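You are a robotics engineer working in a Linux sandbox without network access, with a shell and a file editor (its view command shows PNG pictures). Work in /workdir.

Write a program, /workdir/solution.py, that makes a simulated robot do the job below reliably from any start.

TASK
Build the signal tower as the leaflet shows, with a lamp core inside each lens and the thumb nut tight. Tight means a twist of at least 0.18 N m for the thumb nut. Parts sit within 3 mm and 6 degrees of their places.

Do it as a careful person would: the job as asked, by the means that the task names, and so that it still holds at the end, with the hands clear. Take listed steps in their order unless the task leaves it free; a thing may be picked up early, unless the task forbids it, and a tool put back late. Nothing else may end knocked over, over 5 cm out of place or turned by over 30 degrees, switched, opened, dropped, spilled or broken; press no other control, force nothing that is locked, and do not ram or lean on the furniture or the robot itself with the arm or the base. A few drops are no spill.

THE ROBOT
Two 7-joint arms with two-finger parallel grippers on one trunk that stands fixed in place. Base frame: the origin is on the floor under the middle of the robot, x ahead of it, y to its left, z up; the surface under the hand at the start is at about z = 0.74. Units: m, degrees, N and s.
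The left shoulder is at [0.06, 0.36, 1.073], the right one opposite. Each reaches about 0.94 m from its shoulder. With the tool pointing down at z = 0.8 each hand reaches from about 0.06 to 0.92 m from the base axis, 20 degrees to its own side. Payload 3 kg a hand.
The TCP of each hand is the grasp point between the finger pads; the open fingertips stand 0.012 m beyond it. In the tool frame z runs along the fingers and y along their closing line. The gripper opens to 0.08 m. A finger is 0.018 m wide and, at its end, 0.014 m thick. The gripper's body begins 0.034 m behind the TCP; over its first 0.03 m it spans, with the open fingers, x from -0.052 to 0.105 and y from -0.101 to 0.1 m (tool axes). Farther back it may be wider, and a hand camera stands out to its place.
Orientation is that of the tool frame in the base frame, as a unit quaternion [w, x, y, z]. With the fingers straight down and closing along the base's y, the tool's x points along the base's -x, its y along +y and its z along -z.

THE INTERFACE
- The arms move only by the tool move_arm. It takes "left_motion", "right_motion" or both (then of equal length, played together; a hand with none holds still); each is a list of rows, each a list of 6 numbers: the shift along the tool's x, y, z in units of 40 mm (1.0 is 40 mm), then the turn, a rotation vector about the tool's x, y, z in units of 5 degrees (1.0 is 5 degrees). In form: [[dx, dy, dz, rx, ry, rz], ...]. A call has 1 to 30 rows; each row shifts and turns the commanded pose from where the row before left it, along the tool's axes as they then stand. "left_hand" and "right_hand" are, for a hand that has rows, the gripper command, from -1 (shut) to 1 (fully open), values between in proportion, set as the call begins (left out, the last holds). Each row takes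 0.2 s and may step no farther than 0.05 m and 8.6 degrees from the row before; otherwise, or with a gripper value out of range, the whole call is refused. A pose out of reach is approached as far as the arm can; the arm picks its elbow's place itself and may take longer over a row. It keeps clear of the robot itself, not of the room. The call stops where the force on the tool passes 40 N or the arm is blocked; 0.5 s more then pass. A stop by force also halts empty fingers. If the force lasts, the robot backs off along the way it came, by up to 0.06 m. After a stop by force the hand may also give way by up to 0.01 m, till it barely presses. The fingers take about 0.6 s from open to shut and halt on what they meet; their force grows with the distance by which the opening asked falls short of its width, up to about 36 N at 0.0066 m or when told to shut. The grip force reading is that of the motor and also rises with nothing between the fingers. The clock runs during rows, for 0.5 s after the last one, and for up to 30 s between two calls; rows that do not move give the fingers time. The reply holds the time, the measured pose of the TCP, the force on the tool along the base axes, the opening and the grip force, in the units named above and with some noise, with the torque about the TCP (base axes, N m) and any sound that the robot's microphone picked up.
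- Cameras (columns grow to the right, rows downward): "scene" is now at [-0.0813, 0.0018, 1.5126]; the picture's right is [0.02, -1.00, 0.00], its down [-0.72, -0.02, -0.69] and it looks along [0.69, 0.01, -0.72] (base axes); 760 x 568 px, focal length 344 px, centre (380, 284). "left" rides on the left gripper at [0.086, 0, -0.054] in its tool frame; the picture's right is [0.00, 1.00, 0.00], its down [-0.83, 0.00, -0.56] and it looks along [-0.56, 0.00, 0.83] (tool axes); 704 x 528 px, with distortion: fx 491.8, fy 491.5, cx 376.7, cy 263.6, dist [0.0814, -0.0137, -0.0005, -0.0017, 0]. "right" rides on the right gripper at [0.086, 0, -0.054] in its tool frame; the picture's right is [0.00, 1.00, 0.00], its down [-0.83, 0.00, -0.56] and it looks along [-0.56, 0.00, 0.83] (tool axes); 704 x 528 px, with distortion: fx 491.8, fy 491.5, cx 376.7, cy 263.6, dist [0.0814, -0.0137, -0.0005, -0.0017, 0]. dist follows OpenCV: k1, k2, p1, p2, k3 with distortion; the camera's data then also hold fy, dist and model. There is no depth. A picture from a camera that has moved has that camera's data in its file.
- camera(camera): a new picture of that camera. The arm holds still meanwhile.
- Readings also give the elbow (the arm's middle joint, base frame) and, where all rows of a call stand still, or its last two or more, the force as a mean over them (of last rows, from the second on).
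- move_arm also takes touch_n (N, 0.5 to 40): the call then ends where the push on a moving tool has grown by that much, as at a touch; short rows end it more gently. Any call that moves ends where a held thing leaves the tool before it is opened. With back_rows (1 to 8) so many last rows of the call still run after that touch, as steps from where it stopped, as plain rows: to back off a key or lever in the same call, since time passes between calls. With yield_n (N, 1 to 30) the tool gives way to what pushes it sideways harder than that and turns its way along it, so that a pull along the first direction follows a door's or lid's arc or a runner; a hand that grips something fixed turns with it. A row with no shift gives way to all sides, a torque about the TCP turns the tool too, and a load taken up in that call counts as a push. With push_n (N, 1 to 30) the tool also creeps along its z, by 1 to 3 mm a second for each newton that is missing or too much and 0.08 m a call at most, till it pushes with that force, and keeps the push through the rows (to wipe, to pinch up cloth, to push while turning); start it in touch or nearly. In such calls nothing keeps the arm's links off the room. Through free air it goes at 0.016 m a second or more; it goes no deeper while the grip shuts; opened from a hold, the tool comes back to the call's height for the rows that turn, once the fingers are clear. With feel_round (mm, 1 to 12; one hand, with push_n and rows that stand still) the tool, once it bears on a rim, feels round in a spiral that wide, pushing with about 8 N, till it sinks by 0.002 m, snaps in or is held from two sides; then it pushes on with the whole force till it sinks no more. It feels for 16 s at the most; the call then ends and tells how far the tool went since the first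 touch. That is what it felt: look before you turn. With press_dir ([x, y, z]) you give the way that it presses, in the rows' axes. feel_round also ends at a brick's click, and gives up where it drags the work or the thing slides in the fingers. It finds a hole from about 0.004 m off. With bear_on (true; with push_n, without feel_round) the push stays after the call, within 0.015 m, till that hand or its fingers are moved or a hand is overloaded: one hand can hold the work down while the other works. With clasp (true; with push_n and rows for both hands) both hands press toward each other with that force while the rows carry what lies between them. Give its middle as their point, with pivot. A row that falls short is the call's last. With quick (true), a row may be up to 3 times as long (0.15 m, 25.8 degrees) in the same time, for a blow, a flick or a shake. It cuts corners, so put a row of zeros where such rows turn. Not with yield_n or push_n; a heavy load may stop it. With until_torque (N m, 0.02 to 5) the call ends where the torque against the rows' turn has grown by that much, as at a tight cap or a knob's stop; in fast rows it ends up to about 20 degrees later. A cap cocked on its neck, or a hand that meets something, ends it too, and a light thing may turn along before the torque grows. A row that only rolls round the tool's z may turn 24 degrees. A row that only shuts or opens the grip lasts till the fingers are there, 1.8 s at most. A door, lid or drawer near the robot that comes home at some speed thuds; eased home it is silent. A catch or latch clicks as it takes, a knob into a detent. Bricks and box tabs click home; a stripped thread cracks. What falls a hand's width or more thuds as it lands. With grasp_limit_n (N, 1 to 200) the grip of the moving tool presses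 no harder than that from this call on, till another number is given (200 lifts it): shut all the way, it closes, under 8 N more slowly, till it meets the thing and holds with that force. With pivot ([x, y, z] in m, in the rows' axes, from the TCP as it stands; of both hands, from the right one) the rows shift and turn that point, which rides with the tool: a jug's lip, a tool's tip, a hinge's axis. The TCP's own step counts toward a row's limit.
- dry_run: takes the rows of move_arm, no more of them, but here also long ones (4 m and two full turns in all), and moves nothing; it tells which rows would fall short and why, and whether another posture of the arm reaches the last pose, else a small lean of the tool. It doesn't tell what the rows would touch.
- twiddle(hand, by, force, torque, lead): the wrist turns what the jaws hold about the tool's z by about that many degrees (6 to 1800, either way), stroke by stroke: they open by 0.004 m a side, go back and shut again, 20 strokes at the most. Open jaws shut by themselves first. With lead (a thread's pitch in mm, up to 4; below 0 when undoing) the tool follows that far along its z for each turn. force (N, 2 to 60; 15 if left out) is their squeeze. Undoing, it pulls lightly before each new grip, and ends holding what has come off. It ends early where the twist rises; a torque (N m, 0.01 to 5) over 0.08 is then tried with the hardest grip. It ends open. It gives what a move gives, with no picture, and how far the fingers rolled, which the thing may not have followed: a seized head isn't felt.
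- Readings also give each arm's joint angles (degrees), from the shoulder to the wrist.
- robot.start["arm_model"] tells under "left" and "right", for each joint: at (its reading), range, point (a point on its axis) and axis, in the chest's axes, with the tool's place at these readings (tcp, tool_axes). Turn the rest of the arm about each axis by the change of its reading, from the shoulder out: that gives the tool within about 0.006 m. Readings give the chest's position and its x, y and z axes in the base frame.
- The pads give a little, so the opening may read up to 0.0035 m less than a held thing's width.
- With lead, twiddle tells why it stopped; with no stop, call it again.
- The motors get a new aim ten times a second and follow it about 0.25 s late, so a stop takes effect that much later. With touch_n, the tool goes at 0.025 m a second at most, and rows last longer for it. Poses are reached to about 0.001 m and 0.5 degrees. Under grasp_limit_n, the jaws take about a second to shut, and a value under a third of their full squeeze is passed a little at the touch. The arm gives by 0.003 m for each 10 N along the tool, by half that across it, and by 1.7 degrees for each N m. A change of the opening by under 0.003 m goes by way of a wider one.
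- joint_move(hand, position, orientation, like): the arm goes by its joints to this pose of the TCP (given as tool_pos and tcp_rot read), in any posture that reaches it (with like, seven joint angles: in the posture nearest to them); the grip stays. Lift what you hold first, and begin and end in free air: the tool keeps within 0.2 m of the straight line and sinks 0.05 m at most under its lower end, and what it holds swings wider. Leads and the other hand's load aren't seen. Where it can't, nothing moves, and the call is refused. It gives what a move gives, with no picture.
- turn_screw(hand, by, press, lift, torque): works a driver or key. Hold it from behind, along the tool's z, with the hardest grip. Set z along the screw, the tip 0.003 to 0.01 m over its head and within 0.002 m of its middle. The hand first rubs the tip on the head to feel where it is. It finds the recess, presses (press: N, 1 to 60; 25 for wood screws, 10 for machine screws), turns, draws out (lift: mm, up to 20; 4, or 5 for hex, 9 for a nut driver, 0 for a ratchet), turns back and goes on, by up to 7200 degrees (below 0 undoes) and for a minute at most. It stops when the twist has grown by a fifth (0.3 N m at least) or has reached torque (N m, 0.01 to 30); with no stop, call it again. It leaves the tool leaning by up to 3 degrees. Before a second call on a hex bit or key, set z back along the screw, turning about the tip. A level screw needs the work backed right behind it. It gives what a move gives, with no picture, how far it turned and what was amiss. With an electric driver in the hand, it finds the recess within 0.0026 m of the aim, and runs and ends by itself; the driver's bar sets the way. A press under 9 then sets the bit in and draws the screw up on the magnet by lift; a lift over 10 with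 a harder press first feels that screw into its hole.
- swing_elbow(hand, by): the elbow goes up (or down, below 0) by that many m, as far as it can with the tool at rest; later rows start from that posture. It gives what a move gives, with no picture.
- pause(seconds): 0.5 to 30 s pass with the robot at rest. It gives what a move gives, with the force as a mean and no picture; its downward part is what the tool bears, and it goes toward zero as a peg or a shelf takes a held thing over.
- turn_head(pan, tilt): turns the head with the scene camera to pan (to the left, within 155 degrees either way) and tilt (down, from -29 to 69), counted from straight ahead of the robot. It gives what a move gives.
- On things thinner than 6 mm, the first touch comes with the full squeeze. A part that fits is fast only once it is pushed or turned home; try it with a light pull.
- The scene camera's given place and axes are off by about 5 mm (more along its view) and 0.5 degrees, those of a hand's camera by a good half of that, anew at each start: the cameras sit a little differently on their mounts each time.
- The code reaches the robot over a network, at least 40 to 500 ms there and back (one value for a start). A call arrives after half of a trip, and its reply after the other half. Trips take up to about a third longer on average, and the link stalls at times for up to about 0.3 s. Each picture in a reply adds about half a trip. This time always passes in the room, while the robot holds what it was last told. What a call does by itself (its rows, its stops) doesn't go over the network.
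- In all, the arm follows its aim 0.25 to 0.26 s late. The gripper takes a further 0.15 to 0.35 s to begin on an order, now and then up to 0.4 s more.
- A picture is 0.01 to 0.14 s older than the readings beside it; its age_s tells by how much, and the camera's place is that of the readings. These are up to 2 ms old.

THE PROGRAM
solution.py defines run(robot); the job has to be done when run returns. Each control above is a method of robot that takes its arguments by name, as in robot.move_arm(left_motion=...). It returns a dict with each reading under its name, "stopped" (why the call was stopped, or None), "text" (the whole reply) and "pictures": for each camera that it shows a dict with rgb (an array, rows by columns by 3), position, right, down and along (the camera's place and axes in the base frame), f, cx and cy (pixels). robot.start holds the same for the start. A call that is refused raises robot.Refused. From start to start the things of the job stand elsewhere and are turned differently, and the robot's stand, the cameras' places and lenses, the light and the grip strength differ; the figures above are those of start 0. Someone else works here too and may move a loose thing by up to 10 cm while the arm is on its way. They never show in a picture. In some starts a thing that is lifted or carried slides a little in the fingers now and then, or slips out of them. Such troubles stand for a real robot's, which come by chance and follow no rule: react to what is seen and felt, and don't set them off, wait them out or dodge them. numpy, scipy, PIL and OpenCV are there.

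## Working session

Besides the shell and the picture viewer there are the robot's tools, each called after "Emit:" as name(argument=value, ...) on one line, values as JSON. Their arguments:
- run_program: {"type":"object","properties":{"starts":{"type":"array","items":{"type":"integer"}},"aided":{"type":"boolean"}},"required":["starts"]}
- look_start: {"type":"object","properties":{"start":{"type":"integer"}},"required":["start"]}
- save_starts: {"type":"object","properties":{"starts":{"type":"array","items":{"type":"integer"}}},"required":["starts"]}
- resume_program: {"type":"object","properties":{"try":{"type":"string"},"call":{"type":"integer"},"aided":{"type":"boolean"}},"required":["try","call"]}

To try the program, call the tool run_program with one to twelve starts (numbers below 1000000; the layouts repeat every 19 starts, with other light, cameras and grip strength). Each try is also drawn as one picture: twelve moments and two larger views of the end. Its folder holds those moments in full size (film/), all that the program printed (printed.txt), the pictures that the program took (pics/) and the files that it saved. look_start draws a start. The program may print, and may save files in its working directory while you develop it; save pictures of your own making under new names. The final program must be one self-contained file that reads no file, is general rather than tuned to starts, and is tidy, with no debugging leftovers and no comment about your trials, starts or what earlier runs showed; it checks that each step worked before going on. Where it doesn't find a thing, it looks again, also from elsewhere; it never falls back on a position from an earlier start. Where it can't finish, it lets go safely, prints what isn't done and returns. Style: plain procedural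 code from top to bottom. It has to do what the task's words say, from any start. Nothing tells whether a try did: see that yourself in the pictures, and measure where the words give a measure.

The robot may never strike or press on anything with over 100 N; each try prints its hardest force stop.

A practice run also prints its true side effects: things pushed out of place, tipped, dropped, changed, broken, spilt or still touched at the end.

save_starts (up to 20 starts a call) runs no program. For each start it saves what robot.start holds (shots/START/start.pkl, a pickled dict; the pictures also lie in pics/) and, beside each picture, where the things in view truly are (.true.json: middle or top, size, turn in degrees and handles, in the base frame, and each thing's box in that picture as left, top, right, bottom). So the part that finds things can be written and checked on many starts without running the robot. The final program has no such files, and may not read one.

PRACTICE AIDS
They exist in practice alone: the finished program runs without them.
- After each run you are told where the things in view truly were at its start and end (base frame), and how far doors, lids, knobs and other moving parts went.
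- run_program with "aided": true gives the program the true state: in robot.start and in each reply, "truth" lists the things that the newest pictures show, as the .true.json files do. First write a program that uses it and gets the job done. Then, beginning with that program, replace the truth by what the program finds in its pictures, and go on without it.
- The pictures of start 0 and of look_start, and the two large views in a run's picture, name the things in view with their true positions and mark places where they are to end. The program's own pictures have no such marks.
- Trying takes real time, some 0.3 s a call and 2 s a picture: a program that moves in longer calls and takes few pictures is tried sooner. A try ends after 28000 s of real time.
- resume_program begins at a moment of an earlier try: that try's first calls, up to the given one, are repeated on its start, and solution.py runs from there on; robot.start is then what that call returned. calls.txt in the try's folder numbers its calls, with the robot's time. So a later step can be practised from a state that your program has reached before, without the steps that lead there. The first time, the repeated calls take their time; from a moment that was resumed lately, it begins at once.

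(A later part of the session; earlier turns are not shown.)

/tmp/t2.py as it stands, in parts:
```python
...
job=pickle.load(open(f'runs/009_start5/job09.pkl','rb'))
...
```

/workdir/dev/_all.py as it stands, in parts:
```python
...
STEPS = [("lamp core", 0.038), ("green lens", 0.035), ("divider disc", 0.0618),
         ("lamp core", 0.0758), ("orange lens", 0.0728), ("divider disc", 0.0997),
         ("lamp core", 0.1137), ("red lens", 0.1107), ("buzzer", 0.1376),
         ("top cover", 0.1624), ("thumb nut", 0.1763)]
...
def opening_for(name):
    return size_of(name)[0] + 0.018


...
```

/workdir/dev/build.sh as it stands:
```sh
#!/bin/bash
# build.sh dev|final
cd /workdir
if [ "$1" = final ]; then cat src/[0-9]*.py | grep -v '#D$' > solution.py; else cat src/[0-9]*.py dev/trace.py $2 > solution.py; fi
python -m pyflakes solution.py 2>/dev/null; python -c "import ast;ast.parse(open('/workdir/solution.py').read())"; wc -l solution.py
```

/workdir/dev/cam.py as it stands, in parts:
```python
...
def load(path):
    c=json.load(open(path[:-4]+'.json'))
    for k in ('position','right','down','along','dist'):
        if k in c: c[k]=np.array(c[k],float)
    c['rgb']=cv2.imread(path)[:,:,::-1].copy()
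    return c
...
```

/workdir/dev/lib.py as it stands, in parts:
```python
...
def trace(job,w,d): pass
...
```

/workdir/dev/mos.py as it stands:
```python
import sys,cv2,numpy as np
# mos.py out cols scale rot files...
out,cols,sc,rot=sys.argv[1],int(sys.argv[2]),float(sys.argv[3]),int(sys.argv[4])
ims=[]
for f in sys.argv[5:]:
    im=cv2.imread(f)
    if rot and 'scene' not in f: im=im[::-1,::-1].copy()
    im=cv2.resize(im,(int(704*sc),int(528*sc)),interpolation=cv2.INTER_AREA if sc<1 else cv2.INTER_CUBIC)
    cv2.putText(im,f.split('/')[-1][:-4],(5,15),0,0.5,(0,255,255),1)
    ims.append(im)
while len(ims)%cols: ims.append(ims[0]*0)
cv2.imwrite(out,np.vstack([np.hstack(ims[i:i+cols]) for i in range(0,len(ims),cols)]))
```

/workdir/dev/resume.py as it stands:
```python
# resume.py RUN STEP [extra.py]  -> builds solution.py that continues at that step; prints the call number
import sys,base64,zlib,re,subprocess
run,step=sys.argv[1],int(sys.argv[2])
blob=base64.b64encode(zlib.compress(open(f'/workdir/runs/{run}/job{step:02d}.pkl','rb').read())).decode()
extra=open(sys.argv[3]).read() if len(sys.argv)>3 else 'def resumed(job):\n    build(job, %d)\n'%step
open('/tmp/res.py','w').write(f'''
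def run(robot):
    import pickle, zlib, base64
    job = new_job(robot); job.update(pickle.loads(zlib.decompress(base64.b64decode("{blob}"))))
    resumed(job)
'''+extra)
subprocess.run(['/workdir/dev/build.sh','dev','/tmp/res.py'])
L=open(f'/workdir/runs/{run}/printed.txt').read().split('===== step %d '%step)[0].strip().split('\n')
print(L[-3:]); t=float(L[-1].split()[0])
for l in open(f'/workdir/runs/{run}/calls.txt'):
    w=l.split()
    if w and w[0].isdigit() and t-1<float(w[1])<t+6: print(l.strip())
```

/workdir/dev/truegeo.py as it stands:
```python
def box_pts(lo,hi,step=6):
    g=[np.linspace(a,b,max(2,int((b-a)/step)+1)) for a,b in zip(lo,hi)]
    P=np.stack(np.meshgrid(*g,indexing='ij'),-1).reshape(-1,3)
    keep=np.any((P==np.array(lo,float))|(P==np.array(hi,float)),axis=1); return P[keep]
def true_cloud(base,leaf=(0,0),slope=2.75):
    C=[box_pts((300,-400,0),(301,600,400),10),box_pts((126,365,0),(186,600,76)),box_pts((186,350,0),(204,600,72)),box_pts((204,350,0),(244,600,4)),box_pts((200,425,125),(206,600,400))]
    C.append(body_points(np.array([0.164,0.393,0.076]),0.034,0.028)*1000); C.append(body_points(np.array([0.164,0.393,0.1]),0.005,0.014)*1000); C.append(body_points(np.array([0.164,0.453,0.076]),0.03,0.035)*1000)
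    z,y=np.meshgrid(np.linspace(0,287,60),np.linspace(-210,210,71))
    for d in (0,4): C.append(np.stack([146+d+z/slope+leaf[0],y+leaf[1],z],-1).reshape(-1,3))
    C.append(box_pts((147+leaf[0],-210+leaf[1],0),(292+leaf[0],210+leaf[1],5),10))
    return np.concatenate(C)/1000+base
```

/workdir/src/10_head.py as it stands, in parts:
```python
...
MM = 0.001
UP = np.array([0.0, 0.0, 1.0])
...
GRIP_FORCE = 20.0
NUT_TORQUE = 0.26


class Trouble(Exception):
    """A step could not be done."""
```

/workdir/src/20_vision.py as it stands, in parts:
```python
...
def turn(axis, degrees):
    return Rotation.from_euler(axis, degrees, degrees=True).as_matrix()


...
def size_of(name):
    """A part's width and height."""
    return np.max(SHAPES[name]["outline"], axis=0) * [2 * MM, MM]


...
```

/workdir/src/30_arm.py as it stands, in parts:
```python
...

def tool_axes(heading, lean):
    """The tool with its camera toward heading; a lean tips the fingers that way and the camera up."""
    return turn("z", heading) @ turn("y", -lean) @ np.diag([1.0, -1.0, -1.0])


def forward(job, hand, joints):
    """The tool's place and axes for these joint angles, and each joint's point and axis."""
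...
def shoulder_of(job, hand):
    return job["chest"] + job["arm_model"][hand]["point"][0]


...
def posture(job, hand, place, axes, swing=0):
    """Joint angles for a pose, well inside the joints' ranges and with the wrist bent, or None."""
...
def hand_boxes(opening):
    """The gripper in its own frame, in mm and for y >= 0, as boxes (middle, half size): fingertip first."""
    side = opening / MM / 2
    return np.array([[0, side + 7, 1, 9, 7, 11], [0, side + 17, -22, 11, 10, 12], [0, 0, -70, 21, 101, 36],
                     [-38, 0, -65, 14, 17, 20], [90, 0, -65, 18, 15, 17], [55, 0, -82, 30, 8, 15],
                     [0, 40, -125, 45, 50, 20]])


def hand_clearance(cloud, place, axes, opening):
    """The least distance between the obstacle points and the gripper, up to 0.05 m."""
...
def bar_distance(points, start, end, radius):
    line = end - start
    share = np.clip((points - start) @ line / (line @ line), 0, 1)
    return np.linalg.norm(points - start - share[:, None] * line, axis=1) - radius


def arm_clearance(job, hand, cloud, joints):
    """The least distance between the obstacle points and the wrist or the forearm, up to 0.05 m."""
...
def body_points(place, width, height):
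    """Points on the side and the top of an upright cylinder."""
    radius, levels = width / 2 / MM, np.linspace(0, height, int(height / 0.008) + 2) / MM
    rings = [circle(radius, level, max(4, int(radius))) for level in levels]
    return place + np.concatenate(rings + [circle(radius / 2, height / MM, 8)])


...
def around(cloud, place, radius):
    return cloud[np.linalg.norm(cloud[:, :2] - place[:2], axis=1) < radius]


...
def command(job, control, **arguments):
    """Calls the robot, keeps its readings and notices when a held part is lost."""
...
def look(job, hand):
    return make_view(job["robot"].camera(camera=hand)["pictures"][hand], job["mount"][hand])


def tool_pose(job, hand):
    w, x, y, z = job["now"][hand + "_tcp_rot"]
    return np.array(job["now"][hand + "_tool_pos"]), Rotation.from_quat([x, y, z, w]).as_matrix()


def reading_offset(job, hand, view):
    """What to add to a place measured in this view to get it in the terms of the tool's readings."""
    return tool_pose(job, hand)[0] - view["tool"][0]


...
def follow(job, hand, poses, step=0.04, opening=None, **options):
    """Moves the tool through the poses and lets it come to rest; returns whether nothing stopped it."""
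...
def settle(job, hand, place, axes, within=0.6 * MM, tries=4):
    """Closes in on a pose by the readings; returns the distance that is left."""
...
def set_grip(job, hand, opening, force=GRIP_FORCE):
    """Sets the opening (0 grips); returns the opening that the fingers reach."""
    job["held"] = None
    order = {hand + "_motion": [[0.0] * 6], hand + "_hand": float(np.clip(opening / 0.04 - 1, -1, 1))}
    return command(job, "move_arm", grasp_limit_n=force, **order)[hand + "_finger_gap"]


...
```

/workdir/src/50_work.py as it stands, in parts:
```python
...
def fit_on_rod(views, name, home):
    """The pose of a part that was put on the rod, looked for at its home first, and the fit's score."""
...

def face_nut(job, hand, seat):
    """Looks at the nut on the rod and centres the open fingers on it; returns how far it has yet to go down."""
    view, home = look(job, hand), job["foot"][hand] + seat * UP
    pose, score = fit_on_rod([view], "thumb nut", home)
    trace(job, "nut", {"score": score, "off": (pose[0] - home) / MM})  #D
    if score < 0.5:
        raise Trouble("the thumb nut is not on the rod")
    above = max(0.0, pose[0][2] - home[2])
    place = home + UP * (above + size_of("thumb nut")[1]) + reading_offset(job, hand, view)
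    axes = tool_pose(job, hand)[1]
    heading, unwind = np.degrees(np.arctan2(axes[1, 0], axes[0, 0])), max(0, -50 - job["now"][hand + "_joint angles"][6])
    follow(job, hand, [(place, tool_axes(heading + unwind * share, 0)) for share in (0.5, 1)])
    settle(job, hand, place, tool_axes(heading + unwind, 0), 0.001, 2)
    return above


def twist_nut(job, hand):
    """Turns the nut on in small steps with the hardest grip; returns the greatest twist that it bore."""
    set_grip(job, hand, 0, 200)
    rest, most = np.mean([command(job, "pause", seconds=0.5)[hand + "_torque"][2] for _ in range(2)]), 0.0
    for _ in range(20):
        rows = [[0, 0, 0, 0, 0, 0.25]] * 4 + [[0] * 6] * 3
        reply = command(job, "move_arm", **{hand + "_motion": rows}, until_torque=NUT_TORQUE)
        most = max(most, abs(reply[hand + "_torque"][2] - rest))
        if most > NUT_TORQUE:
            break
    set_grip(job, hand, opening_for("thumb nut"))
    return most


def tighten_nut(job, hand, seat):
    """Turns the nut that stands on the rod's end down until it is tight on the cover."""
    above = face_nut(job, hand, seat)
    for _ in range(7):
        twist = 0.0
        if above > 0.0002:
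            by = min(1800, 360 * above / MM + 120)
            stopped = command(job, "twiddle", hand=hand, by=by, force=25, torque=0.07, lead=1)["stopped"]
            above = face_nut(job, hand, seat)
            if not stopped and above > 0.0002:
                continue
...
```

```bash
cd /workdir; grep -E "^@@" runs/013_start14/printed.txt | cut -c1-160
```

```text
@@ start hd=-167.7 gap=38.9 grip=0.1 T=-0.01 yaw=[-123.0] 
@@ grip 10 hd=-167.7 gap=25.0 grip=9.6 T=-0.03 yaw=[-123.0] 
@@    later hd=-167.7 gap=25.0 grip=10.0 T=0.03 yaw=[-123.0] 
@@ grip 16 hd=-167.7 gap=24.8 grip=15.8 T=-0.06 yaw=[-123.0] 
@@    later hd=-167.7 gap=24.8 grip=15.6 T=0.02 yaw=[-123.0] 
@@ grip 30 hd=-167.7 gap=24.7 grip=19.8 T=-0.03 yaw=[-123.0] 
@@    later hd=-167.7 gap=24.7 grip=20.1 T=0.00 yaw=[-123.0] 
@@ grip 60 hd=-167.7 gap=25.1 grip=20.5 T=0.00 yaw=[-123.0] 
@@    later hd=-167.7 gap=25.1 grip=19.6 T=-0.02 yaw=[-123.0] 
@@ grip 200 hd=-167.7 gap=25.1 grip=19.8 T=0.03 yaw=[-123.0] 
@@    later hd=-167.7 gap=25.1 grip=19.7 T=0.02 yaw=[-123.0] 
@@ tw hd=92.3 gap=38.9 grip=0.0 T=0.05 yaw=[140.0] 
@@ gripped hd=103.2 gap=25.2 grip=20.1 T=-0.01 yaw=[140.0] 
@@ on hd=100.1 gap=25.4 grip=20.3 T=0.05 yaw=[140.0] 
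@@ on hd=97.3 gap=25.2 grip=20.1 T=0.00 yaw=[140.0] 
@@ on hd=94.5 gap=24.8 grip=20.1 T=0.12 yaw=[139.0] 
@@ on hd=91.5 gap=24.8 grip=19.6 T=0.23 yaw=[137.0] 
@@ on hd=88.5 gap=24.8 grip=20.2 T=0.13 yaw=[134.0] 
@@ on hd=85.2 gap=24.8 grip=20.0 T=0.16 yaw=[131.0] 
@@ on hd=82.6 gap=24.8 grip=20.4 T=0.14 yaw=[128.0] 
@@ on hd=79.3 gap=24.8 grip=20.1 T=0.17 yaw=[125.0] 
@@ on hd=76.7 gap=24.8 grip=20.0 T=0.15 yaw=[123.0] 
@@ on hd=73.4 gap=24.8 grip=19.8 T=0.11 yaw=[120.0] 
@@ on hd=70.3 gap=24.8 grip=19.8 T=0.20 yaw=[116.0] 
@@ on hd=67.6 gap=24.8 grip=19.5 T=0.12 yaw=[114.0] 
@@ on hd=64.6 gap=24.8 grip=19.8 T=0.16 yaw=[111.0] 
@@ on hd=61.4 gap=24.8 grip=20.1 T=0.17 yaw=[108.0] 
@@ on hd=58.6 gap=24.8 grip=20.4 T=0.26 yaw=[105.0] 
@@ on hd=55.6 gap=24.8 grip=19.5 T=0.21 yaw=[102.0] 
@@ on hd=52.5 gap=24.8 grip=19.6 T=0.20 yaw=[99.0] 
@@ on hd=49.5 gap=25.2 grip=19.7 T=0.19 yaw=[98.0] 
@@ on hd=46.4 gap=25.6 grip=20.0 T=0.14 yaw=[97.0] 
@@ on hd=43.3 gap=25.6 grip=19.9 T=0.21 yaw=[97.0] 
@@ on hd=40.3 gap=25.6 grip=19.7 T=0.07 yaw=[96.0] 
@@ on hd=37.4 gap=25.5 grip=20.0 T=0.07 yaw=[96.0] 
@@ back hd=40.0 gap=25.1 grip=21.0 T=-0.08 yaw=[96.0] 
@@ back hd=43.1 gap=25.1 grip=20.1 T=-0.03 yaw=[97.0] 
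@@ back hd=46.2 gap=25.0 grip=20.2 T=-0.05 yaw=[97.0] 
@@ back hd=49.0 gap=25.1 grip=20.2 T=-0.03 yaw=[97.0] 
@@ back hd=52.1 gap=24.7 grip=20.0 T=-0.15 yaw=[97.0] 
@@ back hd=54.8 gap=24.7 grip=20.1 T=-0.17 yaw=[99.0] 
@@ back hd=57.8 gap=24.7 grip=20.1 T=-0.12 yaw=[102.0] 
@@ back hd=60.6 gap=24.7 grip=20.1 T=-0.17 yaw=[105.0] 
@@ back hd=63.8 gap=24.7 grip=20.0 T=-0.16 yaw=[108.0] 
@@ back hd=66.7 gap=24.7 grip=20.2 T=-0.14 yaw=[111.0] 
@@ back hd=69.6 gap=24.7 grip=20.0 T=-0.11 yaw=[114.0] 
@@ back hd=73.0 gap=24.7 grip=19.9 T=-0.12 yaw=[117.0] 
@@ back hd=76.0 gap=24.7 grip=20.3 T=-0.11 yaw=[120.0] 
@@ back hd=78.7 gap=24.7 grip=19.6 T=-0.15 yaw=[123.0] 
@@ back hd=82.0 gap=24.7 grip=20.3 T=-0.10 yaw=[126.0] 
@@ back hd=85.1 gap=24.7 grip=19.8 T=-0.08 yaw=[129.0] 
```

```bash
cd /workdir; grep -E "NUT|twid" runs/012_start14/printed.txt runs/013_start14/printed.txt | sed 's/p=.*{/{/' | cut -c1-250; cat > /tmp/x_nut.py <<'E'
def say(job, tag, hand="left"):
    n = job["now"]; R = tool_pose(job, hand)[1]
    live = [t["yaw"] for t in n.get("truth", []) if t["name"] == "thumb nut"]
    print("@@ %s hd=%.1f gap=%.1f grip=%.1f T=%.2f yaw=%s %s" % (tag, np.degrees(np.arctan2(R[1,0],R[0,0])), n[hand+"_finger_gap"]*1000, n[hand+"_grasp_force"], n[hand+"_torque"][2], live, (n["stopped"] or "")[:60]))

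def resumed(job):
    hand, seat = "left", STEPS[10][1]
    job["out"] = {hand}
    face_nut(job, hand, seat); say(job, "start")
    for speed, count in (2, 9), (0.6, 25), (1.0, 16), (1.0, 16), (2, 9), (2, 9), (4.5, 4), (4.5, 4):
        set_grip(job, hand, 0, 200)
        command(job, "move_arm", left_motion=[[0,0,0,0,0,speed]]*count); say(job, "on %.1f" % speed)
        command(job, "move_arm", left_motion=[[0]*6]*2+[[0,0,0,0,0,-speed*count/4]]*4, left_hand=0.0); say(job, "   back")
    print("\n"*2100+".")
E
python3 dev/resume.py 011_start14 10 /tmp/x_nut.py >/dev/null
```

```text
runs/012_start14/printed.txt: 595.0 NUT score=0.682 off=[0.42, -0.069, 0.412]
runs/012_start14/printed.txt:   626.8 twid l n=0 {'hand': 'left', 'by': 900, 'force': 12, 'torque': 0.26, 'lead': 1} STOP it turns too hard, or the strokes slip, at about 0.22 N m ['fingers rolled: 331.0', 'strokes: 4']
runs/012_start14/printed.txt: 626.8 NUT score=0.796 off=[-0.602, -0.157, 0.236]
runs/012_start14/printed.txt:   638.0 twid l n=0 {'hand': 'left', 'by': 60, 'force': 12, 'torque': 0.26, 'lead': 1}  ['fingers rolled: 60.0', 'strokes: 1']
runs/012_start14/printed.txt:   646.1 twid l n=0 {'hand': 'left', 'by': 60, 'force': 12, 'torque': 0.26, 'lead': 1}  ['fingers rolled: 60.0', 'strokes: 1']
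runs/012_start14/printed.txt: 646.1 NUT score=0.727 off=[-0.33, 0.318, 0.162]
runs/013_start14/printed.txt: 595.0 NUT score=0.706 off=[0.374, -0.099, 0.44]
runs/013_start14/printed.txt:   627.6 twid l n=0 {'hand': 'left', 'by': 100, 'force': 12, 'torque': 0.26, 'lead': 1}  ['fingers rolled: 100.0', 'strokes: 2']
runs/013_start14/printed.txt: 627.6 NUT score=0.605 off=[-0.206, -0.118, 0.388]
```

Emit:
resume_program(try="011_start14", call=234, aided=true)

```text
start 14: the program ran to its end; ended at 648 s after 26 calls; force stops 0; side effects: none; picture: runs/014_start14/film.png
truly, at the start (base frame, m): lamp core middle [0.782, 0.43, 0.752], turned -12.0 degrees; green lens middle [0.691, 0.035, 0.755], turned 11.0 degrees; divider disc middle [0.641, 0.317, 0.747], turned -109.0 degrees; lamp core middle [0.76, 0.214, 0.752], turned -14.0 degrees; orange lens middle [0.562, 0.182, 0.755], turned -81.0 degrees; divider disc middle [0.75, 0.298, 0.747], turned 14.0 degrees; lamp core middle [0.605, 0.395, 0.752], turned 0.0 degrees; red lens middle [0.687, -0.191, 0.755], turned 79.0 degrees; buzzer middle [0.605, -0.114, 0.752], turned -159.0 degrees; top cover middle [0.615, 0.458, 0.747], turned -33.0 degrees; thumb nut middle [0.678, 0.206, 0.748], turned -174.0 degrees
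truly, at the end (base frame, m): green lens middle [0.698, 0.125, 0.79], turned 21.0 degrees; divider disc middle [0.699, 0.125, 0.847], turned -143.0 degrees; orange lens middle [0.698, 0.125, 0.828], turned 115.0 degrees; divider disc middle [0.698, 0.125, 0.809], turned -3.0 degrees; red lens middle [0.698, 0.126, 0.865], turned 125.0 degrees; buzzer middle [0.698, 0.126, 0.89], turned -146.0 degrees; top cover middle [0.697, 0.126, 0.909], turned -62.0 degrees; thumb nut middle [0.698, 0.125, 0.924], turned 77.0 degrees; leaflet middle [0.919, 0.125, 0.883], turned -90.0 degrees; grey t-shirt middle [0.565, -0.492, 0.75]; black plug middle [0.733, 0.517, 0.747], turned -90.0 degrees
1.0}  
   646.0 move l n=4 p=[697.5, 126.8, 932.0] hd=102 ln=0.3 gap=25.6 F=[-0.1, -0.1, 2.7] T=0.05 q=[6, 32, 16, 95, -11, 54, -51]   
@@ on 4.5 hd=102.3 gap=25.6 grip=20.3 T=0.05 yaw=[77.0] 
   648.3 move l n=6 p=[698.2, 126.1, 931.8] hd=-167 ln=0.5 gap=40.6 F=[-0.2, 0.1, -0.4] T=-0.01 q=[19, 31, 1, 95, 0, 54, 33] {'left_hand': 0.0}  
@@    back hd=-167.5 gap=40.6 grip=0.1 T=-0.01 yaw=[77.0] 
























































































































































































































































































































































































































































































































































































































































































































































































































































































































































































































































































































































































































































































































































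



























































































































































































































































































































































































































































































































































































































































































































































































































.
```

```bash
cd /workdir; grep -E "^@@" runs/014_start14/printed.txt | cut -c1-160
```

```text
@@ start hd=-167.7 gap=38.9 grip=0.1 T=0.01 yaw=[-123.0] 
@@ on 2.0 hd=102.2 gap=25.2 grip=20.1 T=0.12 yaw=[147.0] 
@@    back hd=-167.0 gap=39.8 grip=0.1 T=-0.01 yaw=[147.0] 
@@ on 0.6 hd=117.3 gap=24.9 grip=20.1 T=0.08 yaw=[101.0] 
@@    back hd=-167.3 gap=39.9 grip=0.2 T=0.02 yaw=[101.0] 
@@ on 1.0 hd=112.2 gap=24.8 grip=20.2 T=0.06 yaw=[96.0] 
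@@    back hd=-167.6 gap=40.2 grip=0.1 T=-0.03 yaw=[96.0] 
@@ on 1.0 hd=112.0 gap=25.0 grip=20.7 T=-0.01 yaw=[94.0] 
@@    back hd=-167.3 gap=39.8 grip=0.0 T=-0.04 yaw=[94.0] 
@@ on 2.0 hd=102.2 gap=25.1 grip=20.2 T=0.16 yaw=[92.0] 
@@    back hd=-167.5 gap=40.0 grip=0.1 T=0.01 yaw=[92.0] 
@@ on 2.0 hd=102.6 gap=24.8 grip=19.4 T=0.19 yaw=[90.0] 
@@    back hd=-167.4 gap=40.2 grip=0.1 T=-0.05 yaw=[90.0] 
@@ on 4.5 hd=102.0 gap=25.2 grip=19.7 T=-0.04 yaw=[78.0] 
@@    back hd=-167.5 gap=40.6 grip=0.1 T=-0.02 yaw=[79.0] 
@@ on 4.5 hd=102.3 gap=25.6 grip=20.3 T=0.05 yaw=[77.0] 
@@    back hd=-167.5 gap=40.6 grip=0.1 T=-0.01 yaw=[77.0] 
```

```bash
cd /workdir; ls runs/009_start5/pics | head -30; ls runs/010_start5/pics | head; python3 dev/mos.py /tmp/a.png 2 1 1 $(ls runs/009_start5/pics/*left*.png | sed -n '2,5p')
```

```text
000_left.json
000_left.png
000_right.json
000_right.png
000_scene.json
000_scene.png
002_left.json
002_left.png
004_right.json
004_right.png
007_left.json
007_left.png
009_right.json
009_right.png
014_left.json
014_left.png
018_left.json
018_left.png
023_left.json
023_left.png
028_right.json
028_right.png
032_right.json
032_right.png
037_right.json
037_right.png
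043_left.json
043_left.png
050_left.json
050_left.png
000_left.json
000_left.png
000_right.json
000_right.png
000_scene.json
000_scene.png
004_left.json
004_left.png
007_left.json
007_left.png
```

View /tmp/a.png

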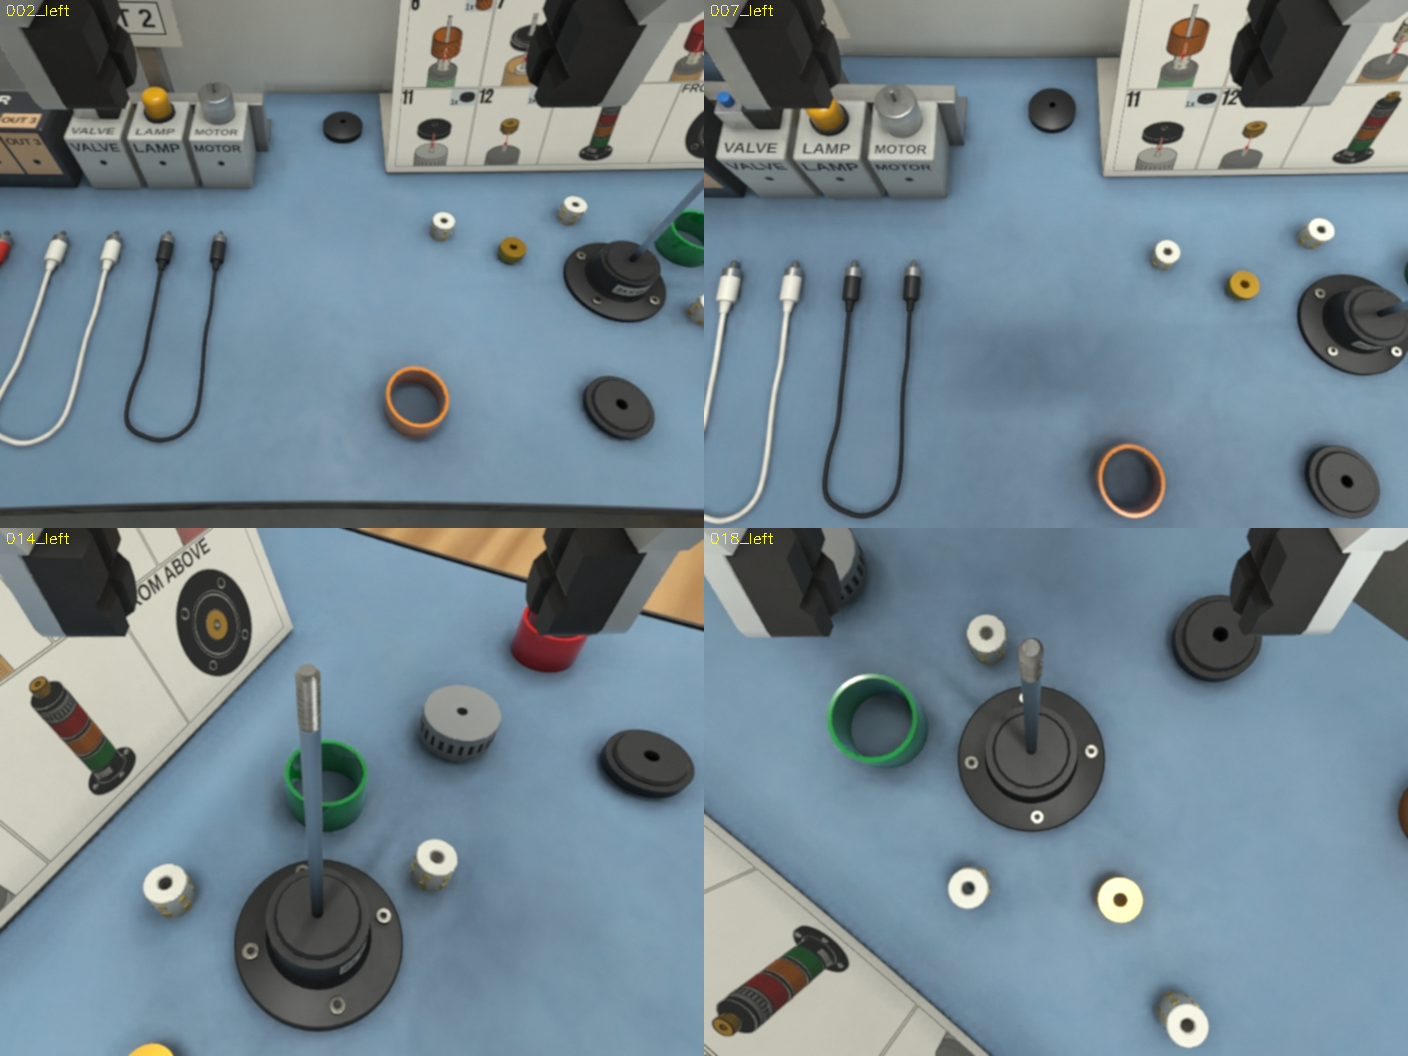

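```bash
cd /workdir; python3 - <<'E'
s=open('src/50_work.py').read()
i=s.index('def face_nut')
s=s[:i]+'''def face_nut(job, hand, seat):
    """Looks at the nut on the rod and centres the open fingers on it; returns how far it has yet to go down."""
    view, home = look(job, hand), job["foot"][hand] + seat * UP
    pose, score = fit_on_rod([view], "thumb nut", home)
    trace(job, "nut", {"score": score, "off": (pose[0] - home) / MM})  #D
    if score < 0.5:
        raise Trouble("the thumb nut is not on the rod")
    above = max(0.0, pose[0][2] - home[2])
    place = home + UP * (above + size_of("thumb nut")[1]) + reading_offset(job, hand, view)
    joints = np.array(job["now"][hand + "_joint angles"])
    _, axes, _, lines = forward(job, hand, joints)
    low, high = job["arm_model"][hand]["range"][6]
    unwind = max(0.0, 150 - (joints[6] - low if lines[6][2] > 0 else high - joints[6]))
    heading = np.degrees(np.arctan2(axes[1, 0], axes[0, 0]))
    follow(job, hand, [(place, tool_axes(heading + unwind * share, 0)) for share in (0.5, 1)])
    settle(job, hand, place, tool_axes(heading + unwind, 0), 0.001, 2)
    return above


def wring_nut(job, hand):
    """Turns the nut on with the hardest grip; returns the greatest twist that it bore.

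    Where small steps do not bring the twist to NUT_TORQUE, as with a weak grip, a brisk stroke follows:
    slipping fingers pass on more twist when they move fast."""
    def roll(degrees, rows):
        return command(job, "move_arm", **{hand + "_motion": [[0, 0, 0, 0, 0, degrees / 5]] * rows})[hand + "_torque"][2]
    set_grip(job, hand, 0, 200)
    twists, most = [roll(3, 1)], 0.0
    while len(twists) < 15 and most < NUT_TORQUE:
        twists.append(roll(3, 1))
        most = max(most, np.mean(twists[-2:]))
    if most < NUT_TORQUE:
        roll(22, 3)
    trace(job, "wrung", {"twists": np.array(twists)})  #D
    set_grip(job, hand, opening_for("thumb nut"))
    return most


def tighten_nut(job, hand, seat):
    """Turns the nut that stands on the rod's end down until it is tight on the cover."""
    above, stiff, firm = face_nut(job, hand, seat), False, 0
    for _ in range(14):
        if above > 0.0006 and not stiff:
            by = min(1800, 360 * above / MM)
            stiff = command(job, "twiddle", hand=hand, by=by, force=15, torque=TIGHT, lead=1)["stopped"]
            above = face_nut(job, hand, seat)
            continue
        twist = wring_nut(job, hand)
        above, stiff = face_nut(job, hand, seat), twist > 0.1
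        firm += twist > TIGHT
        if twist > TIGHT and above > 0.0015:
            command(job, "twiddle", hand=hand, by=-360, force=40, lead=-1)
            above, stiff, firm = face_nut(job, hand, seat), False, 0
        elif twist > NUT_TORQUE or firm == 3:
            return
    if not firm:
        raise Trouble("the thumb nut did not get tight")
'''
open('src/50_work.py','w').write(s)
s=open('src/10_head.py').read()
s=s.replace("NUT_TORQUE = 0.26\n","TIGHT = 0.18\nNUT_TORQUE = 0.27\n")
open('src/10_head.py','w').write(s)
E
cat dev/truegeo.py; ls /tmp/t2.py; sed -n '/===== step 7/,$p' runs/011_start9/printed.txt | grep -v "STOCK\|SETTLED" | head -14 | cut -c1-420
```

```text
def box_pts(lo,hi,step=6):
    g=[np.linspace(a,b,max(2,int((b-a)/step)+1)) for a,b in zip(lo,hi)]
    P=np.stack(np.meshgrid(*g,indexing='ij'),-1).reshape(-1,3)
    keep=np.any((P==np.array(lo,float))|(P==np.array(hi,float)),axis=1); return P[keep]
def true_cloud(base,leaf=(0,0),slope=2.75):
    C=[box_pts((300,-400,0),(301,600,400),10),box_pts((126,365,0),(186,600,76)),box_pts((186,350,0),(204,600,72)),box_pts((204,350,0),(244,600,4)),box_pts((200,425,125),(206,600,400))]
    C.append(body_points(np.array([0.164,0.393,0.076]),0.034,0.028)*1000); C.append(body_points(np.array([0.164,0.393,0.1]),0.005,0.014)*1000); C.append(body_points(np.array([0.164,0.453,0.076]),0.03,0.035)*1000)
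    z,y=np.meshgrid(np.linspace(0,287,60),np.linspace(-210,210,71))
    for d in (0,4): C.append(np.stack([146+d+z/slope+leaf[0],y+leaf[1],z],-1).reshape(-1,3))
    C.append(box_pts((147+leaf[0],-210+leaf[1],0),(292+leaf[0],210+leaf[1],5),10))
    return np.concatenate(C)/1000+base
/tmp/t2.py
===== step 7 red lens
 281.6 PLAN RED LENS cost=458.223 hand=left lean=-15 heading=170 goal heading=40 spot=[0.588, -0.047, 0.74] at=[0.8, 0.06, 0.74]
   290.5 move l n=16 p=[800.9, 60.0, 979.9] hd=170 ln=-15.1 gap=67.8 F=[-0.6, 0.3, -0.1] T=-0.01 q=[27, 44, -6, 71, 1, 50, 12] {'left_hand': 0.695}  
   292.5 join l n=0 p=[800.9, 60.1, 980.1] hd=170 ln=-14.8 gap=67.8 F=[-0.2, -0.3, -0.2] T=0.04 q=[52, 54, -47, 69, 39, 58, -4] {'hand': 'left', 'position': [0.8009, 0.06, 0.9799], 'orientation': [0.131, 0.087, 0.987, -0.012], 'like': [53.54320853616032, 55.25539864970675, -50.0, 69.23098004237093, 42.755899089753605, 57.88754046685285, -5.673964707711008]}  
   294.5 move l n=7 p=[800.9, 61.1, 809.2] hd=170 ln=-15.2 gap=67.8 F=[-0.1, 0.1, 0.4] T=-0.01 q=[48, 67, -39, 69, 45, 43, -7]   
 294.5 LAST LOOK moved=[-0.366, 0.005, 0.214] scores=[0.84]
   297.3 move l n=3 p=[801.3, 57.7, 772.0] hd=170 ln=-15.5 gap=67.8 F=[0.8, -0.8, -0.3] T=-0.04 q=[47, 71, -37, 66, 46, 41, -6] {'touch_n': 5} STOP stopped in row 3 (left hand): the arm was blocked (hand on something outside); the commanded pose is now the m ['the left wrist leant on something, up to 21 N', 'stops so far: 1']
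Step 8, red lens: the hand met something beside the red lens
   298.1 move l n=1 p=[801.3, 57.7, 772.2] hd=170 ln=-15.5 gap=67.8 F=[-0.1, -0.7, 0.6] T=0.03 q=[47, 71, -37, 66, 46, 41, -6] {'grasp_limit_n': 20.0, 'left_hand': 0.695}  ['the left wrist leant on something, up to 6 N', 'stops so far: 1']
   300.1 move l n=7 p=[801.2, 58.6, 979.8] hd=170 ln=-15.5 gap=67.8 F=[-0.3, -0.4, -0.3] T=0.0 q=[51, 53, -45, 70, 37, 56, -4]   ['the left wrist leant on something, up to 5 N', 'stops so far: 1']
   305.6 move l n=20 p=[460.0, 481.6, 1078.6] hd=180 ln=0.0 gap=67.8 F=[0.4, 0.7, -0.7] T=-0.03 q=[38, -36, -48, 140, -28, 68, 6]   ['stops so far: 1']
   308.4 move l n=7 p=[469.9, 323.5, 1111.2] hd=180 ln=0.1 gap=80.1 F=[0.1, -0.4, -0.4] T=0.03 q=[46, -32, -35, 138, -19, 70, 21] {'left_hand': 1.0}  ['stops so far: 1']
   310.9 move r n=8 p=[469.7, -135.8, 1109.8] hd=-180 ln=-0.2 gap=79.9 F=[0.7, -0.4, -0.7] T=0.01 q=[29, -16, 0, 130, 0, 66, 29] {'right_hand': 1.0}  ['stops so far: 1']
   313.1 move l n=7 p=[620.0, 325.2, 1110.4] hd=180 ln=15.1 gap=80.1 F=[-0.5, 0.2, 0.0] T=0.01 q=[44, 14, -46, 97, 10, 88, -4] {'left_hand': 1.0}  ['stops so far: 1']
```

```bash
cd /workdir; cat > /tmp/t1.py <<'E'
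exec(open('/workdir/dev/lib.py').read())
job=pickle.load(open('runs/011_start9/job07.pkl','rb'))
m=job['arm_model']['left']
for k in m: print(k,np.array(m[k]))
q=np.array([47,71,-37,66,46,41,-6.])
place,axes,points,lines=forward(job,'left',q)
print(place); print(points); print(lines); print(job['tower'])
rod=job['tower']+np.outer(np.linspace(0,0.19,39),UP)
wrist, inward = points[4], lines[5] * -1
forearm = wrist + 0.22 * lines[4] * np.sign((points[3] - wrist) @ lines[4])
bars = [(place - 0.15 * axes[:, 2], place - 0.25 * axes[:, 2], 0.048), (wrist, place - 0.207 * axes[:, 2], 0.05),
            (wrist, wrist + 0.085 * inward, 0.052), (wrist + 0.08 * inward, forearm + 0.02 * inward, 0.047),
            (forearm, points[3], 0.06)]
exec(open('dev/truegeo.py').read())
T=true_cloud(job['tower'])
for b in bars: print(b[0],b[1],bar_distance(rod,*b).min(),bar_distance(T,*b).min(), bar_distance(job['surroundings'],*b).min())
print((rod[-1]-wrist)@np.array([lines[4],inward,np.cross(lines[4],inward)]).T, (rod[-1]-place)@axes)
print(hand_clearance(T,place,axes,0.068),hand_clearance(rod,place,axes,0.068))
E
python3 /tmp/t1.py; ls runs/011_start9/film
```

```text
at [ -6.02 -27.75   1.14 147.09   0.61  60.65  -5.29]
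range [[-164.  164.]
 [ -99.   99.]
 [-164.  164.]
 [   6.  174.]
 [-164.  164.]
 [ -33.  179.]
 [-209.  119.]]
point [[ 0.06    0.36    0.    ]
 [ 0.06    0.36    0.    ]
 [-0.0863  0.3446  0.2797]
 [-0.0136  0.3506  0.3181]
 [ 0.3601  0.3844  0.2018]
 [ 0.3601  0.3844  0.2018]
 [ 0.4477  0.3926  0.0948]]
axis [[ 0.      0.     -1.    ]
 [-0.1049  0.9945  0.    ]
 [ 0.463   0.0488 -0.885 ]
 [-0.0873  0.9961  0.0093]
 [-0.8679 -0.0807  0.4901]
 [-0.0925  0.9957  0.    ]
 [ 0.      0.      1.    ]]
slides [False False False False False False False]
tcp [ 0.4477  0.3926 -0.0052]
tool_axes [[-1.     -0.0004  0.    ]
 [-0.0004  1.      0.    ]
 [ 0.      0.     -1.    ]]
[0.7981 0.0526 0.7724]
[[0.0601 0.3599 1.0729]
 [0.0601 0.3599 1.0729]
 [0.2639 0.1414 1.1757]
 [0.3148 0.1595 1.1135]
 [0.6601 0.0692 0.9492]
 [0.6601 0.0692 0.9492]
 [0.7724 0.0582 0.8688]]
[[ 0.      0.     -1.    ]
 [ 0.7314  0.682   0.    ]
 [-0.6449  0.6915 -0.3255]
 [ 0.4505  0.6879  0.569 ]
 [-0.8263  0.0799  0.5575]
 [ 0.0698  0.9968 -0.0396]
 [-0.2569  0.0563  0.9648]]
[0.698  0.1249 0.7402]
[0.7595 0.0611 0.9171] [0.7338 0.0667 1.0136] 0.03570031086805675 0.0918600862412851 0.0966412961190972
[0.6601 0.0692 0.9492] [0.7449 0.0643 0.9721] 0.013917946117467384 0.12239384938361612 0.12844565221402543
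[0.6601 0.0692 0.9492] [ 0.6541 -0.0155  0.9526] 0.01796923679046663 0.19227532499810734 0.19534031507213465
[ 0.6545 -0.0105  0.9524] [0.4769 0.0669 1.0727] 0.09692471260661632 0.20360996349126304 0.2067354149195908
[0.4783 0.0868 1.0719] [0.3148 0.1595 1.1135] 0.20416629343646864 0.3970260173340698 0.4015716809339754
[-0.0375 -0.0589  0.0051] [ 0.0654  0.0523 -0.1821]
0.03233207280971726 0.02939803255488729
00_0s.png
01_20s.png
02_54s.png
03_88s.png
04_108s.png
05_131s.png
06_170s.png
07_204s.png
08_241s.png
09_291s.png
10_364s.png
11_420s.png
```

```bash
cd /workdir; python3 - <<'E'
s=open('src/30_arm.py').read()
s=s.replace('''def tool_axes(heading, lean):
    """The tool with its camera toward heading; a lean tips the fingers that way and the camera up."""
    return turn("z", heading) @ turn("y", -lean) @ np.diag([1.0, -1.0, -1.0])
''','''def tool_axes(heading, lean, roll=0):
    """The tool with its camera toward heading; a lean tips the fingers that way, a roll to the left of it."""
    return turn("z", heading) @ turn("x", roll) @ turn("y", -lean) @ np.diag([1.0, -1.0, -1.0])
''')
s=s.replace('''    bars = [(place - 0.15 * axes[:, 2], place - 0.25 * axes[:, 2], 0.048), (wrist, place - 0.207 * axes[:, 2], 0.05),
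            (wrist, wrist + 0.085 * inward, 0.052), (wrist + 0.08 * inward, forearm + 0.02 * inward, 0.047),
            (forearm, points[3], 0.06)]
''','''    bars = [(place - 0.15 * axes[:, 2], place - 0.25 * axes[:, 2], 0.048),
            (wrist - 0.022 * inward, place - 0.207 * axes[:, 2], 0.05),
            (wrist - 0.015 * inward, wrist + 0.085 * inward, 0.052),
            (wrist + 0.08 * inward, forearm + 0.02 * inward, 0.047), (forearm, points[3], 0.06)]
''')
open('src/30_arm.py','w').write(s)
E
cat > /tmp/t3.py <<'E'
exec(open('/workdir/dev/lib.py').read()); exec(open('/workdir/dev/truegeo.py').read())
from scipy.spatial import cKDTree
job=pickle.load(open('/workdir/runs/011_start9/job07.pkl','rb'))
L=pickle.load(open('/workdir/dev/layouts.pkl','rb'))
def cloud_for(base,rigH,leaf=(0,0)):
    C=[box_pts((300,-400,0),(301,600,400),8)]
    if rigH is None:
        C+=[box_pts((126,365,0),(186,600,76)),box_pts((186,350,0),(204,600,72)),box_pts((204,350,0),(244,600,4)),box_pts((200,425,125),(206,600,400))]
        C+=[body_points(np.array([0.164,0.393,0.076]),0.034,0.028)*1000,body_points(np.array([0.164,0.393,0.1]),0.005,0.014)*1000,body_points(np.array([0.164,0.453,0.076]),0.03,0.035)*1000]
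    else:
        C+=[box_pts((126,365,0),(186,600,rigH)),box_pts((186,350,0),(250,600,rigH)),box_pts((200,425,100),(206,600,400))]
    z,y=np.meshgrid(np.linspace(0,287,60),np.linspace(-210,210,71))
    C.append(np.stack([146+z/2.75+leaf[0],y+leaf[1],z],-1).reshape(-1,3))
    x,z=np.meshgrid(np.arange(146,292,6.),np.arange(0,290,6.)); k=(z<=(x-146)*2.75)&((x<=251)|(z<=6))
    for sy in (-210,210): C.append(np.stack([x[k]+leaf[0],np.full(k.sum(),sy+leaf[1]),z[k]],-1))
    return np.concatenate(C)/1000+base
def gpose(name,place,h,l,r,behind=0):
    axes,boxes=tool_axes(h,l,r),hand_boxes(opening_for(name))
    depths=boxes[:,3:]@np.abs(axes[2])-boxes[:,:3]@(axes[2]*[1,0,1])+boxes[:,1]*abs(axes[2,1])
    height=max(min(size_of(name)[1],0.024),(depths[0]+2.5)*MM,(depths[1:].max()+4)*MM)
    return place+height*UP-behind*turn('z',h)[:,0],axes,height
def search(name,base,rel,cloud,hand,rolls=(0,-10,10,-20,20),top=6):
    place=base+np.append(rel,0)/1000; job['tower']=base; job['table']=base[2]
    near=around(cloud,place,0.22); near=near[near[:,2]<place[2]+0.2]; opts=[]
    for h in range(0,360,10):
        for l in range(-30,61,10):
            for r in rolls:
                p,ax,ht=gpose(name,place,h,l,r)
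                if ht>size_of(name)[1]+0.006 or np.linalg.norm(p-0.23*ax[:,2]-shoulder_of(job,hand))>0.81: continue
                room=hand_clearance(near,p,ax,opening_for(name))
                if room>-0.004: opts.append((room,h,l,r,p,ax,ht))
    opts.sort(key=lambda o:-o[0]); res=[]
    for room,h,l,r,p,ax,ht in opts[:250]:
        best=None
        for sw in (0,25,-25,50,-50):
            q=posture(job,hand,p,ax,sw)
            if q is None:
                if sw==0: break
                continue
            a=arm_clearance(job,hand,cloud,q)
            if best is None or a>best[0]+0.005: best=(a,sw,q)
            if a>0.025: break
        if best: res.append((min(room,best[0]-0.008),room,best[0],h,l,r,best[1],ht,np.round(best[2])))
    res.sort(key=lambda o:-o[0])
    for o in res[:top]: print('   hand %.1f arm %.1f  h=%d l=%d r=%d sw=%d ht=%.1f'%(o[1]*1e3,o[2]*1e3,*o[3:7],o[7]*1e3),o[8])
if __name__=='__main__':
  for lay,name,rel in (3,'lamp core',(171,277)),(6,'lamp core',(198,260)),(5,'top cover',(226,260)):
    base=np.append(L[lay][0],0.74)
    for rigH in None,90,115:
        t=time.time(); print(lay,name,rigH); search(name,base,np.array(rel),cloud_for(base,rigH),'left',top=4); print('   %.0f s'%(time.time()-t))
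E
python3 /tmp/t3.py
```

```text
3 lamp core None
   hand 14.3 arm 50.0  h=260 l=0 r=20 sw=0 ht=25.4 [ 0. 65.  0. 68.  7. 27. 75.]
   hand 14.1 arm 47.8  h=260 l=10 r=20 sw=0 ht=26.7 [-1. 66.  0. 65. 25. 34. 59.]
   hand 13.0 arm 50.0  h=270 l=10 r=20 sw=0 ht=26.7 [-0. 65.  0. 67. 21. 29. 72.]
   hand 12.6 arm 40.8  h=250 l=10 r=20 sw=0 ht=26.7 [-1. 67.  0. 61. 26. 40. 48.]
   9 s
3 lamp core 90
   hand 14.3 arm 50.0  h=260 l=0 r=20 sw=0 ht=25.4 [ 0. 65.  0. 68.  7. 27. 75.]
   hand 13.0 arm 49.8  h=270 l=10 r=20 sw=0 ht=26.7 [-0. 65.  0. 67. 21. 29. 72.]
   hand 13.0 arm 44.5  h=260 l=10 r=20 sw=0 ht=26.7 [-1. 66.  0. 65. 25. 34. 59.]
   hand 11.9 arm 36.3  h=280 l=20 r=20 sw=0 ht=27.6 [-0. 65.  0. 68. 36. 29. 67.]
   7 s
3 lamp core 115
   hand 14.3 arm 46.4  h=260 l=0 r=20 sw=0 ht=25.4 [ 0. 65.  0. 68.  7. 27. 75.]
   hand 13.0 arm 32.0  h=270 l=10 r=20 sw=0 ht=26.7 [-0. 65.  0. 67. 21. 29. 72.]
   hand 12.9 arm 25.5  h=260 l=10 r=20 sw=0 ht=26.7 [-1. 66.  0. 65. 25. 34. 59.]
   hand 10.5 arm 17.1  h=280 l=20 r=20 sw=0 ht=27.6 [-0. 65.  0. 68. 36. 29. 67.]
   7 s
6 lamp core None
   hand 7.2 arm 48.6  h=250 l=10 r=20 sw=0 ht=26.7 [-4. 62.  0. 70. 29. 37. 42.]
   hand 4.6 arm 38.7  h=140 l=-20 r=10 sw=0 ht=22.7 [ -5.  66.   0.  61.  29.  48. -62.]
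   hand 4.5 arm 50.0  h=140 l=-30 r=-10 sw=0 ht=23.1 [ -1.  60.   0.  79.  47.  17. -86.]
   hand 4.0 arm 26.4  h=130 l=-10 r=0 sw=0 ht=22.7 [ -3.  66.   0.  61.  11.  48. -60.]
   7 s
6 lamp core 90
   hand 7.2 arm 45.5  h=250 l=10 r=20 sw=0 ht=26.7 [-4. 62.  0. 70. 29. 37. 42.]
   hand 2.7 arm 19.3  h=270 l=30 r=20 sw=0 ht=28.1 [-6. 64.  0. 67. 49. 44. 43.]
   hand 2.4 arm 33.3  h=260 l=20 r=20 sw=0 ht=27.6 [-5. 63.  0. 68. 39. 41. 44.]
   hand 2.3 arm 26.4  h=130 l=-10 r=0 sw=0 ht=22.7 [ -3.  66.   0.  61.  11.  48. -60.]
   6 s
6 lamp core 115
   hand 7.2 arm 26.8  h=250 l=10 r=20 sw=0 ht=26.7 [-4. 62.  0. 70. 29. 37. 42.]
   hand 1.9 arm 13.1  h=260 l=20 r=20 sw=0 ht=27.6 [-5. 63.  0. 68. 39. 41. 44.]
   hand 0.3 arm 20.6  h=130 l=-10 r=-10 sw=0 ht=22.7 [ -2.  62.   0.  71.   3.  32. -55.]
   hand -0.2 arm 34.2  h=260 l=10 r=20 sw=0 ht=26.7 [-3. 61.  0. 73. 28. 31. 53.]
   6 s
5 top cover None
   hand -0.6 arm 25.2  h=310 l=30 r=0 sw=0 ht=17.4 [  3.  69.   0.  61.  39.  35. 104.]
   hand -3.2 arm 25.2  h=130 l=-30 r=0 sw=0 ht=17.4 [  3.  69.   0.  61.  39.  35. -76.]
   hand -2.1 arm 2.8  h=310 l=40 r=0 sw=0 ht=17.5 [ 3. 68.  0. 63. 59. 33. 86.]
   1 s
5 top cover 90
   1 s
5 top cover 115
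   1 s
```

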